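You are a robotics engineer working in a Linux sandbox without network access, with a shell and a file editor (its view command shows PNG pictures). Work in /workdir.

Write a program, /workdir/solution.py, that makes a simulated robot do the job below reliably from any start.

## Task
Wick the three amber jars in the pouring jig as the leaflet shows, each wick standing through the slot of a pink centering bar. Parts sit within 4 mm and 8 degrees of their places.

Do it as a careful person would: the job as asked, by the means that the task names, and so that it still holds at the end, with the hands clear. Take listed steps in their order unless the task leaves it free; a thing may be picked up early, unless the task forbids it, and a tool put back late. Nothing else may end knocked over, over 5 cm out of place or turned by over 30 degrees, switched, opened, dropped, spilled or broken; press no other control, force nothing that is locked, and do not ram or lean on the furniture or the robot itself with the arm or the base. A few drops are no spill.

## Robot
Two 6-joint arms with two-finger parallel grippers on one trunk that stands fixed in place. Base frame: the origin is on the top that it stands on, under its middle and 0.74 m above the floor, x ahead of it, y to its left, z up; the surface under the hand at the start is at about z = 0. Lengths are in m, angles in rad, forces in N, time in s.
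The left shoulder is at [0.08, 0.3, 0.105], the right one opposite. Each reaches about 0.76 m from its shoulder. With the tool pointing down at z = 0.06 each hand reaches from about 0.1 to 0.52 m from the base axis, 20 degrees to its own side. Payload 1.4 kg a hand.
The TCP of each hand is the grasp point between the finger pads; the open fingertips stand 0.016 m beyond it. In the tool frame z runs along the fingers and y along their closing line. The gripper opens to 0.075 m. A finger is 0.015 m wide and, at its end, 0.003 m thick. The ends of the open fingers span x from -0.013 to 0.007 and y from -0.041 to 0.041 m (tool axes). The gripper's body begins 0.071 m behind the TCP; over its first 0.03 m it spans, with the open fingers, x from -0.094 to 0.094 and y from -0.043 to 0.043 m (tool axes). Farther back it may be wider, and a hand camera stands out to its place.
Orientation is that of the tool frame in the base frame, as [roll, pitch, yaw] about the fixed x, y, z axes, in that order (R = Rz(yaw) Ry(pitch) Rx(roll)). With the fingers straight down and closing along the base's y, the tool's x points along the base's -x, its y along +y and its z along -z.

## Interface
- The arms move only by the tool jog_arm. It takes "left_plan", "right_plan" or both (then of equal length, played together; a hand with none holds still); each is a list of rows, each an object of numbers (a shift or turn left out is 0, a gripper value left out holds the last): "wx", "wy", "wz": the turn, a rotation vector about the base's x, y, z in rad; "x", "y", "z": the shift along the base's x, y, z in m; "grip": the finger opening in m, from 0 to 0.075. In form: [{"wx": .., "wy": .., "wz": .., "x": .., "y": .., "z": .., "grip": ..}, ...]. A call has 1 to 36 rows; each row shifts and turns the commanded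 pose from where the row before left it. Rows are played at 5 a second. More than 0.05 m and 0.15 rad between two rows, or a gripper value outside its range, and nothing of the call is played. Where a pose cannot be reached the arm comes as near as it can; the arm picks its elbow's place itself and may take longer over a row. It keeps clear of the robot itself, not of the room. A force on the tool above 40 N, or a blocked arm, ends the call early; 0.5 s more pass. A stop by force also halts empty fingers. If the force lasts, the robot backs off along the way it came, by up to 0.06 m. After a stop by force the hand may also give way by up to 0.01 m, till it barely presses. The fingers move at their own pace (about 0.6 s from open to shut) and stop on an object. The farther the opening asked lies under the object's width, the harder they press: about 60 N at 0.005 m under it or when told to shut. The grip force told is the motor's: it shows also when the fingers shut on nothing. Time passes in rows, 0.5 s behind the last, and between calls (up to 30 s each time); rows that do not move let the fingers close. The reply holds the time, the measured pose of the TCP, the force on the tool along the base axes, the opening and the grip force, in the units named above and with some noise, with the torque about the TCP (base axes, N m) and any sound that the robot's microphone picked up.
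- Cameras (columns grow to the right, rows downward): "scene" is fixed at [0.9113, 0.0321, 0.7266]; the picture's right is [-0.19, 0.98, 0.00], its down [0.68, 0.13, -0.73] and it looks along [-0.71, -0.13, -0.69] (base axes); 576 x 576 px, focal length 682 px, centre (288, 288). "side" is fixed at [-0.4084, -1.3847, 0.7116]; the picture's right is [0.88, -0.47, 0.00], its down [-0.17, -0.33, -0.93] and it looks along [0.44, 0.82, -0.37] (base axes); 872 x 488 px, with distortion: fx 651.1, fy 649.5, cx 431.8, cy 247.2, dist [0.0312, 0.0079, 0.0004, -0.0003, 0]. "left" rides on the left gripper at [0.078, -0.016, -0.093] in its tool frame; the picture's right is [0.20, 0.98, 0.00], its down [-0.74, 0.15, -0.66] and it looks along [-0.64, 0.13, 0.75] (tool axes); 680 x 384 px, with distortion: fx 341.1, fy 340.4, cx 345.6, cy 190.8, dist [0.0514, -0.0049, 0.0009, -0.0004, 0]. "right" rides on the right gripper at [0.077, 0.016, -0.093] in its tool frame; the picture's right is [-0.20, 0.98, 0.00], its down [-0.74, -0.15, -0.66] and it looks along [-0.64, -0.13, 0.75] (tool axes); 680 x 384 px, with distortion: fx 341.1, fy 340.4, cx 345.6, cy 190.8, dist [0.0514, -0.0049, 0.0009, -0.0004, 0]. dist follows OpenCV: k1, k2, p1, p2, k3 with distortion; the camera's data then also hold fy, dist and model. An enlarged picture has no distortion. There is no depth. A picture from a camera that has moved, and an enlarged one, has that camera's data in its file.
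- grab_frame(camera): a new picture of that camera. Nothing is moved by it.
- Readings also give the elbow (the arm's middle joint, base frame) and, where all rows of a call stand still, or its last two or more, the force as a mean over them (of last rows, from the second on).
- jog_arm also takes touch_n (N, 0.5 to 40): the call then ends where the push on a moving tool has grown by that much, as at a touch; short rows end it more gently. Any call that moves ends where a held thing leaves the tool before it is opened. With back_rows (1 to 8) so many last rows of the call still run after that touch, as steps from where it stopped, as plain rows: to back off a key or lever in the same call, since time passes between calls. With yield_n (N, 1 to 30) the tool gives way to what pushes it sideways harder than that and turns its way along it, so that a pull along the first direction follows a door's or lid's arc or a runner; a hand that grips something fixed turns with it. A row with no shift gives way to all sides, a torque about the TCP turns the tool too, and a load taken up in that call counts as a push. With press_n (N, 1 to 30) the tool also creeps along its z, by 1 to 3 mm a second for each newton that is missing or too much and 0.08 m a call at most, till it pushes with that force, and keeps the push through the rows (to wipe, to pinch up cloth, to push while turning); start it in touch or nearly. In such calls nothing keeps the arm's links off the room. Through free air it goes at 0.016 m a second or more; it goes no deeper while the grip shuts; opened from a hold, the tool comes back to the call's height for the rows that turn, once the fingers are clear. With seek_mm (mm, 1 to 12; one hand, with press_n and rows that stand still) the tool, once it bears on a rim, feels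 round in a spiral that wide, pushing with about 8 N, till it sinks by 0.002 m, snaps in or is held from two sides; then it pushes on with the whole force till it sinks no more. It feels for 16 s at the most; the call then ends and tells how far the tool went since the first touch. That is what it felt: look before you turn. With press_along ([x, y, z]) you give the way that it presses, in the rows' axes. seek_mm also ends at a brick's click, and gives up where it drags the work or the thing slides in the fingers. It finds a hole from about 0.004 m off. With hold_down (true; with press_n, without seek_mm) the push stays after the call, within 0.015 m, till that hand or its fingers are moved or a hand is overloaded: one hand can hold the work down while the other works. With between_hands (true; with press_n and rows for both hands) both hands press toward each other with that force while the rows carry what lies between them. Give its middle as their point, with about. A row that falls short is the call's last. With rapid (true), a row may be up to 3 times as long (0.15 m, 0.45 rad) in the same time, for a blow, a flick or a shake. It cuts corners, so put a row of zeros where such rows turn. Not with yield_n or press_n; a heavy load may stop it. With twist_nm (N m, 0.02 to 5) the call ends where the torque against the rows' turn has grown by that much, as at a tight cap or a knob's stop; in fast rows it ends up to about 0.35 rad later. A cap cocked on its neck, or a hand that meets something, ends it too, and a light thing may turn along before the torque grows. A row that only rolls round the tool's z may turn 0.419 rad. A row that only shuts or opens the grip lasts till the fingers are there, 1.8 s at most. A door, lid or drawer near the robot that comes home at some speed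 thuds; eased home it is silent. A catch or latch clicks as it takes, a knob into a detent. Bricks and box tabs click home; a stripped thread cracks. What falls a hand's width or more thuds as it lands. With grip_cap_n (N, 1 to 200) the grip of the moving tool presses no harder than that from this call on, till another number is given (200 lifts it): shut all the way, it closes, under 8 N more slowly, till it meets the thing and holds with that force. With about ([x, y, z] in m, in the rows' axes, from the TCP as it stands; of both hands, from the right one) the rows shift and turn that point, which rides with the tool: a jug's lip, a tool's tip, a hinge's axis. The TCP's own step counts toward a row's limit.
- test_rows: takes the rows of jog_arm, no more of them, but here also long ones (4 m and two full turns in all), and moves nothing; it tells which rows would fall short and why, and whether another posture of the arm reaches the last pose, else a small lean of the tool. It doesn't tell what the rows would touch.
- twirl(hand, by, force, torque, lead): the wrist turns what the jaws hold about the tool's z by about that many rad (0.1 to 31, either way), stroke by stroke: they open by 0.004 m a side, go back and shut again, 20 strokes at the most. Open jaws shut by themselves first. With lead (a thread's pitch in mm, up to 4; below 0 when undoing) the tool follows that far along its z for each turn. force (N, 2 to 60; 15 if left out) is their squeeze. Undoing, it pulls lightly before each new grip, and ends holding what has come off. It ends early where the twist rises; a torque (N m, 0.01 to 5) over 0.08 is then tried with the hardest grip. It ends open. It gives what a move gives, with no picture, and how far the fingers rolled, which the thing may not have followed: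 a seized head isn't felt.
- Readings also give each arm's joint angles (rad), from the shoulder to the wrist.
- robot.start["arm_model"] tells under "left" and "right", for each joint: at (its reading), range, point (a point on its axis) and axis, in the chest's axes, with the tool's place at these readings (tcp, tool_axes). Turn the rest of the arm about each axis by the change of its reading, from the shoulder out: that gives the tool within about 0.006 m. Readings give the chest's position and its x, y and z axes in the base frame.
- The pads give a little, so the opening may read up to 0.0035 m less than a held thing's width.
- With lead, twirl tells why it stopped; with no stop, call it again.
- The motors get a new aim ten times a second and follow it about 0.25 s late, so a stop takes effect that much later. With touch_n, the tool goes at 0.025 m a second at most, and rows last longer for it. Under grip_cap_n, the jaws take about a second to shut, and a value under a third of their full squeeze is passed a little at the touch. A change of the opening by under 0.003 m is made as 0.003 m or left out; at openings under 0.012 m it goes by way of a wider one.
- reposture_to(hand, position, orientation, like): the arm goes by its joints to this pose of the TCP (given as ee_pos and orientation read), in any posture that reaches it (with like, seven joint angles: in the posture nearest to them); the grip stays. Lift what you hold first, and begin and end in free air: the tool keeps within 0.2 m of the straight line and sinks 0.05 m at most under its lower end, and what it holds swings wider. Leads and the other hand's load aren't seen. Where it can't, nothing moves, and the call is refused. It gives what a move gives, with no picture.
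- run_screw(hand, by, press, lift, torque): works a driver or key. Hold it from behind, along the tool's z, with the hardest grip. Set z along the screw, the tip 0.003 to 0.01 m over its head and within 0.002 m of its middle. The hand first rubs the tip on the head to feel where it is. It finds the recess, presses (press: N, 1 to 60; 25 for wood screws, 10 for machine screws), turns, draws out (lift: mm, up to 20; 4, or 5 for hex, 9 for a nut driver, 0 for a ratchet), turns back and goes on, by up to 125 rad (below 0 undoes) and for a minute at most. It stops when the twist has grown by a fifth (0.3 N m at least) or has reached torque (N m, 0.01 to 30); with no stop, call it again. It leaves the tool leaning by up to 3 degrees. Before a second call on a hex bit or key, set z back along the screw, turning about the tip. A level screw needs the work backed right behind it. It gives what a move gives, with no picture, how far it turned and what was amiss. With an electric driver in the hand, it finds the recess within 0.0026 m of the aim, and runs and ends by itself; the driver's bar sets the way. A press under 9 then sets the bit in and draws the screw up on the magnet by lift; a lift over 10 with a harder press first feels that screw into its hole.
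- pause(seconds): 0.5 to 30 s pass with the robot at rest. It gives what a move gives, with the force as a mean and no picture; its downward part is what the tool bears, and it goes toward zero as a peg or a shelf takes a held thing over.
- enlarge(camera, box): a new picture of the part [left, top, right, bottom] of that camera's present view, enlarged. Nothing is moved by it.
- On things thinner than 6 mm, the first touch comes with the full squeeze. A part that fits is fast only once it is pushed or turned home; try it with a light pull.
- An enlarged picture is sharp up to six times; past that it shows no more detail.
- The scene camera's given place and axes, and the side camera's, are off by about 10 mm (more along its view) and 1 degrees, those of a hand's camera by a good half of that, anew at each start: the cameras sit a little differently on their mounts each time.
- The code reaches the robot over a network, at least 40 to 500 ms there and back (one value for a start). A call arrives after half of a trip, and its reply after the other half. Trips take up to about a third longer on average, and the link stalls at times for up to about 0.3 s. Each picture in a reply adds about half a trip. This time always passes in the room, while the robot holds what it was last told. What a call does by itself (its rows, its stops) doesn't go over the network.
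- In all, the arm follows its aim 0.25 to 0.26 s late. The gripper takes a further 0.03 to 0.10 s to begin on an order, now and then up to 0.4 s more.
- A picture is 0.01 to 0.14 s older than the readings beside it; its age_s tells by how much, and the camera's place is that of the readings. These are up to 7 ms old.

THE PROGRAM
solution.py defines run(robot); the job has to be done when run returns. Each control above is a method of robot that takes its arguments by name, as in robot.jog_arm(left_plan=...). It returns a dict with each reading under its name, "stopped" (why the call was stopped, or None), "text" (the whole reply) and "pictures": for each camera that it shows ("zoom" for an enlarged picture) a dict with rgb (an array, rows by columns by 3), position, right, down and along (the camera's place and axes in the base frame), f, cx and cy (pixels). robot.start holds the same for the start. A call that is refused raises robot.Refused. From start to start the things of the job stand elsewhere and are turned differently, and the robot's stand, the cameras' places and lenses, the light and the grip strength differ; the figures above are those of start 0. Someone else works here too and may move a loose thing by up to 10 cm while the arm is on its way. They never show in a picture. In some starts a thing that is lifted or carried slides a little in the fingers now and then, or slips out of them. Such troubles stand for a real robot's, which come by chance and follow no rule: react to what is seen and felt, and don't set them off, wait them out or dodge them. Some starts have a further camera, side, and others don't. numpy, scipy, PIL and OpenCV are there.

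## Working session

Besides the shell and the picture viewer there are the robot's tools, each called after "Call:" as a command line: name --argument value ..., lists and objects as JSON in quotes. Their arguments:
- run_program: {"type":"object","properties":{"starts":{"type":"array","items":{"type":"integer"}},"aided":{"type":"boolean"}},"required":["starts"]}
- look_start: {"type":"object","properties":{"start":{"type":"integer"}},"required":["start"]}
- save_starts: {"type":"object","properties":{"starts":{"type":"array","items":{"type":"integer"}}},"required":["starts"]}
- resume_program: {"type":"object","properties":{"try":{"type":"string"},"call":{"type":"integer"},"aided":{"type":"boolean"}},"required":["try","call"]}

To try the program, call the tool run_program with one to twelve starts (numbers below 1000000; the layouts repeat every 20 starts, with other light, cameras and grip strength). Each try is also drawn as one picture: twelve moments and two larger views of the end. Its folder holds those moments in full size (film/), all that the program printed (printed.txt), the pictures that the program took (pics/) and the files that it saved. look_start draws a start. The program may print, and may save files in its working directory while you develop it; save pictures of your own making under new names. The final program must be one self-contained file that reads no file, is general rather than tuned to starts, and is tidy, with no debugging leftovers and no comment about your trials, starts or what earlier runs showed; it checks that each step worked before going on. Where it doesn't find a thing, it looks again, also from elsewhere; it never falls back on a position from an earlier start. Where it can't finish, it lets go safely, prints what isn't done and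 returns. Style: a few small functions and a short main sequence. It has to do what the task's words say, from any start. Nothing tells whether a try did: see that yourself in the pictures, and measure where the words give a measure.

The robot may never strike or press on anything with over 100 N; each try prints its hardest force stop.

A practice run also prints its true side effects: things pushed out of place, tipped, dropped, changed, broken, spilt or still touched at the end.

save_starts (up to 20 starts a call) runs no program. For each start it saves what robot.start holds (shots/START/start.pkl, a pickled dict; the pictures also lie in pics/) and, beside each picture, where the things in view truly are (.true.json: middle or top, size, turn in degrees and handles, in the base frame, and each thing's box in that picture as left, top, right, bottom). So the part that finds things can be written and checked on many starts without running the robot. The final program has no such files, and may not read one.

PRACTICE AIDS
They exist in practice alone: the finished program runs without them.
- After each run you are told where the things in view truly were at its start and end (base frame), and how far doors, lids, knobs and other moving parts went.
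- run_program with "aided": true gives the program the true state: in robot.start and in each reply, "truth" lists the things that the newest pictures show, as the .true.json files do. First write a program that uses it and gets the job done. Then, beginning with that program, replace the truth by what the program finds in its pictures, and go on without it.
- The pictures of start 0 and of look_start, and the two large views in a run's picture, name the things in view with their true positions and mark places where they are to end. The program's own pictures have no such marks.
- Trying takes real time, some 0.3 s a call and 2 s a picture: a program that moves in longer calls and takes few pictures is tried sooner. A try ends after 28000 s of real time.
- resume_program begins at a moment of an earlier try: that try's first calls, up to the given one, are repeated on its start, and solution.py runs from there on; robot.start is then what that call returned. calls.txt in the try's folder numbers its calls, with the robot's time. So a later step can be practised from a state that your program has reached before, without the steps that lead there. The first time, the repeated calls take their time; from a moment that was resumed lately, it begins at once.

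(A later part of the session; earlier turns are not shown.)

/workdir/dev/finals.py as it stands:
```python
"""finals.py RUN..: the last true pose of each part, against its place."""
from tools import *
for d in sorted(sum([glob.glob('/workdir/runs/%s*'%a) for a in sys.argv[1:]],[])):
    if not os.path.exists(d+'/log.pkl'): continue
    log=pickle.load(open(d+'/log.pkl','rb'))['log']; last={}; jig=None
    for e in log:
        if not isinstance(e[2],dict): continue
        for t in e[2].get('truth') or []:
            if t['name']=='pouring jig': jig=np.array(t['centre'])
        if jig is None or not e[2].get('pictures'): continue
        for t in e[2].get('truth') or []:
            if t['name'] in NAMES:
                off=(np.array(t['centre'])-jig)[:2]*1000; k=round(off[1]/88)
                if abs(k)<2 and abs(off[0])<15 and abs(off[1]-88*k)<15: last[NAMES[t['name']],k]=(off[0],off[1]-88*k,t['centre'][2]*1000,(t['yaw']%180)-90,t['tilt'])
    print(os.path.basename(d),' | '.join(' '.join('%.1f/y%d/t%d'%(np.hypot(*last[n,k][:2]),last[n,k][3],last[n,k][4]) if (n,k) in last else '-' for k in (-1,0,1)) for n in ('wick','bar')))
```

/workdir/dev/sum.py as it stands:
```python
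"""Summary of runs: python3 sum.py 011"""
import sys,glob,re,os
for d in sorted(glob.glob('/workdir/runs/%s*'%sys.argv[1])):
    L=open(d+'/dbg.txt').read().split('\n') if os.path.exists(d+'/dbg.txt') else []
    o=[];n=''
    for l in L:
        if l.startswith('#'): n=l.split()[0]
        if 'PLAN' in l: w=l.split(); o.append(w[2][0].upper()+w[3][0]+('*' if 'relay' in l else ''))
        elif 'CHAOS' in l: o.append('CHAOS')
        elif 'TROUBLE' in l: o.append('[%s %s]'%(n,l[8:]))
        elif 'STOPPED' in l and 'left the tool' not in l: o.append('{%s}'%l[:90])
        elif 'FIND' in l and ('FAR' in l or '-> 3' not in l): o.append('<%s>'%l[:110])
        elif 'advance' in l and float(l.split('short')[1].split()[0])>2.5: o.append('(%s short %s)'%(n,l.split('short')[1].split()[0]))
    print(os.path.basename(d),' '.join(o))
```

Call:
run_program --starts '[183,223,225,228,230,231,239,221]' --aided true

```text
start 183: the program ran to its end; ended at 876 s after 703 calls; force stops 0; side effects: none; picture: runs/033_start183/film.png
truly, at the start (base frame, m): amber jar middle [0.135, 0.008, 0.03], turned 134.0 degrees; wooden wick middle [0.345, 0.015, 0.058], turned -82.0 degrees; centering bar middle [0.266, -0.24, 0.02], turned -179.0 degrees; amber jar middle [0.332, 0.092, 0.042], turned 72.0 degrees; wooden wick middle [0.345, -0.045, 0.058], turned -100.0 degrees; centering bar middle [0.147, -0.169, 0.008], turned 83.0 degrees; amber jar middle [0.428, -0.056, 0.042], turned -100.0 degrees; wooden wick middle [0.345, -0.105, 0.058], turned -87.0 degrees; centering bar middle [0.409, -0.23, 0.02], turned -99.0 degrees; yellow tea towel middle [0.313, -0.442, 0.008], its own corners [[0.161, -0.397, 0.001], [0.163, -0.528, 0.001], [0.208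, -0.487, 0.006], [0.374, -0.334, 0.001]], 35% lying open; wicking board middle [0.305, -0.02, 0.01], turned -90.0 degrees; leaflet middle [0.58, -0.034, 0.133], turned -91.0 degrees; pouring jig middle [0.23, -0.02, 0.023], turned -90.0 degrees
truly, at the end (base frame, m): amber jar middle [0.23, -0.109, 0.048], turned 104.0 degrees; wooden wick middle [0.231, 0.067, 0.069], turned -91.0 degrees; centering bar middle [0.23, -0.109, 0.081], turned -90.0 degrees; amber jar middle [0.23, 0.069, 0.048], turned 81.0 degrees; wooden wick middle [0.231, -0.108, 0.069], turned -90.0 degrees; centering bar middle [0.231, 0.068, 0.081], turned 89.0 degrees; amber jar middle [0.23, -0.019, 0.048], turned -41.0 degrees; wooden wick middle [0.229, -0.02, 0.069], turned -91.0 degrees; centering bar middle [0.23, -0.019, 0.081], turned -90.0 degrees; yellow tea towel middle [0.313, -0.442, 0.008], its own corners [[0.161, -0.397, 0.001], [0.163, -0.528, 0.001], [0.208, -0.487, 0.006], [0.374, -0.334, 0.001]], 35% lying open; wicking board middle [0.305, -0.02, 0.01], turned -90.0 degrees; leaflet middle [0.58, -0.034, 0.133], turned -91.0 degrees; pouring jig middle [0.23, -0.02, 0.023], turned -90.0 degrees
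Trouble: a bar has been moved
Trouble: a bar slipped out of the fingers
All jars are in place.
All wicks are in place.
All bars are in place.
cpu 118 s, calls 703, pictures 204

start 223: the program ran to its end; ended at 934 s after 673 calls; force stops 0; side effects: none; picture: runs/033_start223/film.png
truly, at the start (base frame, m): amber jar middle [0.135, 0.008, 0.03], turned 134.0 degrees; wooden wick middle [0.345, 0.015, 0.058], turned -82.0 degrees; centering bar middle [0.266, -0.24, 0.02], turned -179.0 degrees; amber jar middle [0.332, 0.092, 0.042], turned 72.0 degrees; wooden wick middle [0.345, -0.045, 0.058], turned -100.0 degrees; centering bar middle [0.147, -0.169, 0.008], turned 83.0 degrees; amber jar middle [0.428, -0.056, 0.042], turned -100.0 degrees; wooden wick middle [0.345, -0.105, 0.058], turned -87.0 degrees; centering bar middle [0.409, -0.23, 0.02], turned -99.0 degrees; yellow tea towel middle [0.313, -0.442, 0.008], its own corners [[0.161, -0.397, 0.001], [0.163, -0.528, 0.001], [0.208, -0.487, 0.006], [0.374, -0.334, 0.001]], 35% lying open; wicking board middle [0.305, -0.02, 0.01], turned -90.0 degrees; leaflet middle [0.58, -0.034, 0.133], turned -91.0 degrees; pouring jig middle [0.23, -0.02, 0.023], turned -90.0 degrees
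truly, at the end (base frame, m): amber jar middle [0.231, -0.109, 0.048], turned 100.0 degrees; wooden wick middle [0.231, 0.069, 0.069], turned -90.0 degrees; centering bar middle [0.231, -0.109, 0.081], turned -90.0 degrees; amber jar middle [0.23, 0.069, 0.048], turned 83.0 degrees; wooden wick middle [0.232, -0.108, 0.069], turned -90.0 degrees; centering bar middle [0.23, 0.069, 0.081], turned 90.0 degrees; amber jar middle [0.23, -0.021, 0.048], turned -102.0 degrees; wooden wick middle [0.23, -0.02, 0.069], turned -89.0 degrees; centering bar middle [0.23, -0.021, 0.081], turned -90.0 degrees; yellow tea towel middle [0.313, -0.442, 0.008], its own corners [[0.161, -0.397, 0.001], [0.163, -0.528, 0.001], [0.208, -0.487, 0.006], [0.374, -0.334, 0.001]], 35% lying open; wicking board middle [0.306, -0.02, 0.01], turned -90.0 degrees; leaflet middle [0.58, -0.034, 0.133], turned -91.0 degrees; pouring jig middle [0.23, -0.02, 0.023], turned -90.0 degrees
Trouble: a wick has been moved
Trouble: no wick can be taken where it lies
Trouble: no wick can be taken where it lies
Trouble: a wick has been moved
All jars are in place.
All wicks are in place.
All bars are in place.
cpu 148 s, calls 673, pictures 233

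start 225: the program ran to its end; ended at 982 s after 813 calls; force stops 0; side effects: none; picture: runs/033_start225/film.png
truly, at the start (base frame, m): amber jar middle [0.285, 0.23, 0.042], turned -90.0 degrees; wooden wick middle [0.395, 0.065, 0.058], turned -82.0 degrees; centering bar middle [0.306, -0.19, 0.02], turned -176.0 degrees; amber jar middle [0.455, 0.192, 0.042], turned 55.0 degrees; wooden wick middle [0.395, 0.005, 0.058], turned -100.0 degrees; centering bar middle [0.191, -0.209, 0.011], turned 50.0 degrees; amber jar middle [0.352, 0.315, 0.03], turned 85.0 degrees; wooden wick middle [0.395, -0.055, 0.058], turned -87.0 degrees; centering bar middle [0.412, -0.138, 0.02], turned 93.0 degrees; yellow tea towel middle [0.363, -0.392, 0.008], its own corners [[0.211, -0.347, 0.001], [0.213, -0.478, 0.001], [0.258, -0.437, 0.006], [0.424, -0.284, 0.001]], 35% lying open; wicking board middle [0.355, 0.03, 0.01], turned -90.0 degrees; pouring jig middle [0.28, 0.03, 0.023], turned -90.0 degrees; leaflet middle [0.63, -0.008, 0.133], turned -91.0 degrees
truly, at the end (base frame, m): amber jar middle [0.281, 0.029, 0.048], turned -124.0 degrees; wooden wick middle [0.282, 0.031, 0.069], turned -90.0 degrees; centering bar middle [0.28, -0.059, 0.081], turned -90.0 degrees; amber jar middle [0.279, 0.117, 0.048], turned 29.0 degrees; wooden wick middle [0.28, 0.118, 0.069], turned -98.0 degrees; centering bar middle [0.279, 0.117, 0.081], turned 89.0 degrees; amber jar middle [0.28, -0.059, 0.048], turned 21.0 degrees; wooden wick middle [0.281, -0.058, 0.069], turned -90.0 degrees; centering bar middle [0.281, 0.029, 0.081], turned 90.0 degrees; yellow tea towel middle [0.363, -0.392, 0.008], its own corners [[0.211, -0.347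, 0.001], [0.213, -0.478, 0.001], [0.258, -0.437, 0.006], [0.424, -0.284, 0.001]], 35% lying open; leaflet middle [0.63, -0.008, 0.133], turned -91.0 degrees; wicking board middle [0.355, 0.03, 0.01], turned -90.0 degrees; pouring jig middle [0.28, 0.03, 0.023], turned -90.0 degrees
All jars are in place.
All wicks are in place.
All bars are in place.
cpu 123 s, calls 813, pictures 235

start 228: the program ran to its end; ended at 836 s after 914 calls; force stops 0; side effects: none; picture: runs/033_start228/film.png
truly, at the start (base frame, m): amber jar middle [0.295, 0.144, 0.039], turned 82.0 degrees; wooden wick middle [0.345, -0.085, 0.058], turned -82.0 degrees; centering bar middle [0.29, -0.367, 0.02], turned -50.0 degrees; amber jar middle [0.384, 0.023, 0.042], turned -34.0 degrees; wooden wick middle [0.345, -0.145, 0.058], turned -100.0 degrees; centering bar middle [0.137, -0.312, 0.012], turned 85.0 degrees; amber jar middle [0.417, -0.215, 0.042], turned -26.0 degrees; wooden wick middle [0.345, -0.205, 0.058], turned -87.0 degrees; centering bar middle [0.373, -0.359, 0.02], turned 52.0 degrees; wicking board middle [0.305, -0.12, 0.01], turned -90.0 degrees; pouring jig middle [0.23, -0.12, 0.023], turned -90.0 degrees; leaflet middle [0.584, -0.081, 0.133], turned -90.0 degrees; yellow tea towel middle [0.313, -0.542, 0.008], its own corners [[0.161, -0.497, 0.001], [0.163, -0.628, 0.001], [0.208, -0.587, 0.006], [0.374, -0.434, 0.001]], 35% lying open; orange t-shirt middle [0.081, 0.578, 0.032], its own corners (two of the hem, then the upper outer ends) [[0.085, 0.499, 0.001], [0.077, 0.571, 0.001], [0.179, 0.627, 0.001], [0.004, 0.523, 0.001]], the middle of its top edge [0.103, 0.662, 0.005], 20% lying open
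truly, at the end (base frame, m): amber jar middle [0.23, -0.032, 0.048], turned 27.0 degrees; wooden wick middle [0.23, -0.12, 0.069], turned -91.0 degrees; centering bar middle [0.23, -0.033, 0.081], turned 90.0 degrees; amber jar middle [0.23, -0.209, 0.048], turned -72.0 degrees; wooden wick middle [0.23, -0.208, 0.069], turned -89.0 degrees; centering bar middle [0.23, -0.209, 0.081], turned -90.0 degrees; amber jar middle [0.231, -0.121, 0.048], turned 1.0 degrees; wooden wick middle [0.231, -0.031, 0.069], turned -90.0 degrees; centering bar middle [0.231, -0.121, 0.081], turned 90.0 degrees; yellow tea towel middle [0.313, -0.542, 0.008], its own corners [[0.161, -0.497, 0.001], [0.163, -0.628, 0.001], [0.208, -0.587, 0.006], [0.374, -0.434, 0.001]], 35% lying open; leaflet middle [0.584, -0.081, 0.133], turned -90.0 degrees; wicking board middle [0.305, -0.12, 0.01], turned -90.0 degrees; pouring jig middle [0.23, -0.12, 0.023], turned -90.0 degrees
Trouble: a jar has been moved
All jars are in place.
All wicks are in place.
All bars are in place.
cpu 124 s, calls 914, pictures 217

start 230: the program ran to its end; ended at 830 s after 686 calls; force stops 0; side effects: none; picture: runs/033_start230/film.png
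truly, at the start (base frame, m): amber jar middle [0.307, 0.211, 0.042], turned 89.0 degrees; wooden wick middle [0.395, 0.065, 0.058], turned -82.0 degrees; centering bar middle [0.324, -0.249, 0.008], turned 166.0 degrees; amber jar middle [0.385, 0.23, 0.042], turned -90.0 degrees; wooden wick middle [0.395, 0.005, 0.058], turned -100.0 degrees; centering bar middle [0.2, -0.179, 0.015], turned -162.0 degrees; amber jar middle [0.475, 0.197, 0.042], turned 164.0 degrees; wooden wick middle [0.395, -0.055, 0.058], turned -87.0 degrees; centering bar middle [0.409, -0.209, 0.02], turned 115.0 degrees; yellow tea towel middle [0.363, -0.392, 0.008], its own corners [[0.211, -0.347, 0.001], [0.213, -0.478, 0.001], [0.258, -0.437, 0.006], [0.424, -0.284, 0.001]], 35% lying open; wicking board middle [0.355, 0.03, 0.01], turned -90.0 degrees; pouring jig middle [0.28, 0.03, 0.023], turned -90.0 degrees; leaflet middle [0.626, 0.027, 0.133], turned -91.0 degrees
truly, at the end (base frame, m): amber jar middle [0.28, 0.117, 0.048], turned 58.0 degrees; wooden wick middle [0.279, 0.031, 0.069], turned -90.0 degrees; centering bar middle [0.28, 0.029, 0.081], turned -90.0 degrees; amber jar middle [0.28, -0.059, 0.048], turned -129.0 degrees; wooden wick middle [0.281, 0.119, 0.07], turned -90.0 degrees; centering bar middle [0.28, -0.059, 0.081], turned -90.0 degrees; amber jar middle [0.28, 0.029, 0.048], turned 123.0 degrees; wooden wick middle [0.281, -0.058, 0.069], turned -90.0 degrees; centering bar middle [0.281, 0.117, 0.081], turned -90.0 degrees; yellow tea towel middle [0.363, -0.392, 0.008], its own corners [[0.211, -0.347, 0.001], [0.213, -0.478, 0.001], [0.258, -0.437, 0.006], [0.424, -0.284, 0.001]], 35% lying open; wicking board middle [0.355, 0.03, 0.01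], turned -90.0 degrees; leaflet middle [0.626, 0.027, 0.133], turned -91.0 degrees; pouring jig middle [0.28, 0.03, 0.023], turned -90.0 degrees
All jars are in place.
All wicks are in place.
All bars are in place.
cpu 106 s, calls 686, pictures 210

start 231: the program ran to its end; ended at 729 s after 707 calls; force stops 0; side effects: none; picture: runs/033_start231/film.png
truly, at the start (base frame, m): amber jar middle [0.303, 0.25, 0.042], turned -48.0 degrees; wooden wick middle [0.395, 0.065, 0.058], turned -82.0 degrees; centering bar middle [0.239, -0.247, 0.008], turned 14.0 degrees; amber jar middle [0.385, 0.23, 0.042], turned -90.0 degrees; wooden wick middle [0.395, 0.005, 0.058], turned -100.0 degrees; centering bar middle [0.189, -0.159, 0.008], turned -79.0 degrees; amber jar middle [0.456, 0.128, 0.042], turned 23.0 degrees; wooden wick middle [0.395, -0.055, 0.058], turned -87.0 degrees; centering bar middle [0.453, -0.16, 0.02], turned 146.0 degrees; yellow tea towel middle [0.363, -0.392, 0.008], its own corners [[0.211, -0.347, 0.001], [0.213, -0.478, 0.001], [0.258, -0.437, 0.006], [0.424, -0.284, 0.001]], 35% lying open; wicking board middle [0.355, 0.03, 0.01], turned -90.0 degrees; pouring jig middle [0.28, 0.03, 0.023], turned -90.0 degrees; leaflet middle [0.616, 0.005, 0.133], turned -89.0 degrees
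truly, at the end (base frame, m): amber jar middle [0.28, -0.059, 0.048], turned -98.0 degrees; wooden wick middle [0.28, 0.118, 0.069], turned -91.0 degrees; centering bar middle [0.281, -0.059, 0.081], turned 90.0 degrees; amber jar middle [0.28, 0.119, 0.048], turned -124.0 degrees; wooden wick middle [0.28, 0.03, 0.069], turned -90.0 degrees; centering bar middle [0.28, 0.119, 0.081], turned -90.0 degrees; amber jar middle [0.28, 0.029, 0.048], turned -4.0 degrees; wooden wick middle [0.282, -0.058, 0.069], turned -91.0 degrees; centering bar middle [0.28, 0.029, 0.081], turned -90.0 degrees; yellow tea towel middle [0.363, -0.392, 0.008], its own corners [[0.211, -0.347, 0.001], [0.213, -0.478, 0.001], [0.258, -0.437, 0.006], [0.424, -0.284, 0.001]], 35% lying open; leaflet middle [0.616, 0.005, 0.133], turned -89.0 degrees; wicking board middle [0.355, 0.03, 0.01], turned -90.0 degrees; pouring jig middle [0.28, 0.03, 0.023], turned -90.0 degrees
All jars are in place.
All wicks are in place.
All bars are in place.
cpu 105 s, calls 707, pictures 191

start 239: the program ran to its end; ended at 735 s after 772 calls; force stops 0; side effects: none; picture: runs/033_start239/film.png
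truly, at the start (base frame, m): amber jar middle [0.254, 0.346, 0.038], turned 85.0 degrees; wooden wick middle [0.345, 0.115, 0.058], turned -82.0 degrees; centering bar middle [0.167, -0.191, 0.008], turned -11.0 degrees; amber jar middle [0.371, 0.207, 0.042], turned 165.0 degrees; wooden wick middle [0.345, 0.055, 0.058], turned -100.0 degrees; centering bar middle [0.281, -0.15, 0.02], turned -77.0 degrees; amber jar middle [0.37, -0.132, 0.042], turned -170.0 degrees; wooden wick middle [0.345, -0.005, 0.058], turned -87.0 degrees; centering bar middle [0.424, 0.028, 0.02], turned 168.0 degrees; yellow tea towel middle [0.313, -0.342, 0.008], its own corners [[0.161, -0.297, 0.001], [0.163, -0.428, 0.001], [0.208, -0.387, 0.006], [0.374, -0.234, 0.001]], 35% lying open; wicking board middle [0.305, 0.08, 0.01], turned -90.0 degrees; leaflet middle [0.582, 0.077, 0.133], turned -91.0 degrees; pouring jig middle [0.23, 0.08, 0.023], turned -90.0 degrees
truly, at the end (base frame, m): amber jar middle [0.23, 0.08, 0.048], turned -8.0 degrees; wooden wick middle [0.23, 0.081, 0.069], turned -91.0 degrees; centering bar middle [0.231, -0.009, 0.081], turned 90.0 degrees; amber jar middle [0.231, 0.169, 0.048], turned 143.0 degrees; wooden wick middle [0.231, 0.168, 0.069], turned -90.0 degrees; centering bar middle [0.231, 0.08, 0.081], turned -89.0 degrees; amber jar middle [0.231, -0.009, 0.048], turned -143.0 degrees; wooden wick middle [0.23, -0.008, 0.069], turned -90.0 degrees; centering bar middle [0.231, 0.168, 0.081], turned 90.0 degrees; yellow tea towel middle [0.313, -0.342, 0.008], its own corners [[0.161, -0.297, 0.001], [0.163, -0.428, 0.001], [0.208, -0.387, 0.006], [0.374, -0.234, 0.001]], 35% lying open; wicking board middle [0.305, 0.08, 0.01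], turned -90.0 degrees; leaflet middle [0.582, 0.077, 0.133], turned -91.0 degrees; pouring jig middle [0.23, 0.08, 0.023], turned -90.0 degrees
Trouble: the right arm cannot reach its aim
All jars are in place.
All wicks are in place.
All bars are in place.
cpu 110 s, calls 772, pictures 215

start 221: the program ran to its end; ended at 857 s after 695 calls; force stops 0; side effects: none; picture: runs/033_start221/film.png
truly, at the start (base frame, m): amber jar middle [0.313, 0.177, 0.042], turned 3.0 degrees; wooden wick middle [0.395, -0.035, 0.058], turned -82.0 degrees; centering bar middle [0.19, -0.126, 0.011], turned -145.0 degrees; amber jar middle [0.449, 0.036, 0.042], turned -156.0 degrees; wooden wick middle [0.395, -0.095, 0.058], turned -100.0 degrees; centering bar middle [0.193, -0.331, 0.012], turned -43.0 degrees; amber jar middle [0.471, -0.124, 0.042], turned -139.0 degrees; wooden wick middle [0.395, -0.155, 0.058], turned -87.0 degrees; centering bar middle [0.44, -0.224, 0.02], turned -2.0 degrees; yellow tea towel middle [0.363, -0.492, 0.008], its own corners [[0.211, -0.447, 0.001], [0.213, -0.578, 0.001], [0.258, -0.537, 0.006], [0.424, -0.384, 0.001]], 35% lying open; wicking board middle [0.355, -0.07, 0.01], turned -90.0 degrees; pouring jig middle [0.28, -0.07, 0.023], turned -90.0 degrees; leaflet middle [0.63, -0.086, 0.133], turned -92.0 degrees; orange t-shirt middle [0.131, 0.628, 0.032], its own corners (two of the hem, then the upper outer ends) [[0.135, 0.549, 0.001], [0.127, 0.621, 0.001], [0.229, 0.677, 0.001], [0.054, 0.573, 0.001]], the middle of its top edge [0.153, 0.712, 0.005], 20% lying open
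truly, at the end (base frame, m): amber jar middle [0.28, 0.017, 0.048], turned -29.0 degrees; wooden wick middle [0.28, 0.018, 0.069], turned -89.0 degrees; centering bar middle [0.28, -0.159, 0.081], turned -90.0 degrees; amber jar middle [0.28, -0.071, 0.048], turned -150.0 degrees; wooden wick middle [0.281, -0.158, 0.069], turned -89.0 degrees; centering bar middle [0.28, 0.017, 0.081], turned 90.0 degrees; amber jar middle [0.28, -0.159, 0.048], turned -126.0 degrees; wooden wick middle [0.281, -0.07, 0.069], turned -90.0 degrees; centering bar middle [0.28, -0.071, 0.081], turned 90.0 degrees; yellow tea towel middle [0.363, -0.492, 0.008], its own corners [[0.211, -0.447, 0.001], [0.213, -0.578, 0.001], [0.258, -0.537, 0.006], [0.424, -0.384, 0.001]], 35% lying open; wicking board middle [0.355, -0.07, 0.01], turned -90.0 degrees; leaflet middle [0.63, -0.086, 0.133], turned -92.0 degrees; pouring jig middle [0.28, -0.07, 0.023], turned -90.0 degrees
All jars are in place.
All wicks are in place.
All bars are in place.
cpu 114 s, calls 695, pictures 210
```

```bash
cd /workdir; python3 dev/sum.py 033; python3 dev/finals.py 033; ls runs | tail -10; wc -l src/*.py; cat build.sh
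```

```text
033_start183 Rj Lj Rj Rw Rw Lw Rb [#378 a bar has been moved] Rb Rb [#531 a bar slipped out of the fingers] Lb Lb
033_start221 Lj Rj Rj Rw Rw Rw Rb Rb Rb* Rb
033_start223 Rj Lj Rj [#149 a wick has been moved] <#160 FIND wick 2 -> 2> <#189 FIND wick 2 -> 3 FAR(188 -75 22)> Rj Rw Rw [#353 no wick can be taken where it lies] <#359 FIND wick 2 -> 3 FAR(188 48 21)> [#359 no wick can be taken where it lies] Lw [#368 a wick has been moved] Lw Rb Rb Lb
033_start225 Lj Lj Lj Lw Lw Rw Rb Rb (#514 short 2.8) Rb* Rb
033_start228 Rj Lj [#128 a jar has been moved] Lj Rj Rw Rw Rw Rb Rb Rb* Rb
033_start230 Lj Lj Lj Lw Rw Lw Rb (#470 short 3.4) (#472 short 3.0) Rb Rb
033_start231 Lj Lj Lj Lw Rw Lw Rb Rb (#573 short 2.9) Lb
033_start239 Lj Lj Rj Lw Lw Rw Lb Rb Rb [#682 the right arm cannot reach its aim] Rb
033_start183 1.0/y0/t0 1.0/y-1/t0 1.4/y-1/t2 | 1.0/y0/t0 1.0/y0/t0 1.0/y-1/t0
033_start221 1.0/y1/t0 1.0/y0/t0 0.0/y1/t0 | 1.0/y0/t0 1.0/y0/t0 1.0/y0/t0
033_start223 2.0/y0/t0 0.0/y1/t0 1.4/y0/t0 | 1.4/y0/t0 1.0/y0/t0 1.0/y0/t0
033_start225 1.0/y0/t0 2.2/y0/t2 0.0/y-8/t0 | 1.0/y0/t0 1.4/y0/t0 1.4/y-1/t0
033_start228 0.0/y1/t0 0.0/y-1/t0 1.4/y0/t1 | 1.0/y0/t0 1.4/y0/t0 1.0/y0/t0
033_start230 1.0/y0/t1 1.4/y0/t0 1.4/y0/t3 | 1.0/y0/t0 1.0/y0/t0 1.4/y0/t0
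033_start231 2.0/y-1/t0 0.0/y0/t1 0.0/y-1/t1 | 1.4/y0/t0 1.0/y0/t0 1.0/y0/t0
033_start239 0.0/y0/t1 1.0/y-1/t0 1.0/y0/t0 | 1.4/y0/t0 1.0/y1/t0 1.0/y0/t0
032_start188
032_start199
033_start183
033_start221
033_start223
033_start225
033_start228
033_start230
033_start231
033_start239
   67 src/a_geometry.py
   99 src/b_shapes.py
  280 src/c_vision.py
   91 src/d_chain.py
  205 src/e_arm.py
  134 src/f_kinds.py
  154 src/g_finding.py
  250 src/h_cell.py
  163 src/i_planning.py
  150 src/j_handling.py
  108 src/k_main.py
 1701 total
#!/bin/bash
# build.sh [extra files]: solution.py = src/* + extras
cd /workdir; cat src/*.py "$@" > solution.py; python3 -c "import ast;ast.parse(open('solution.py').read())"; wc -l solution.py
```

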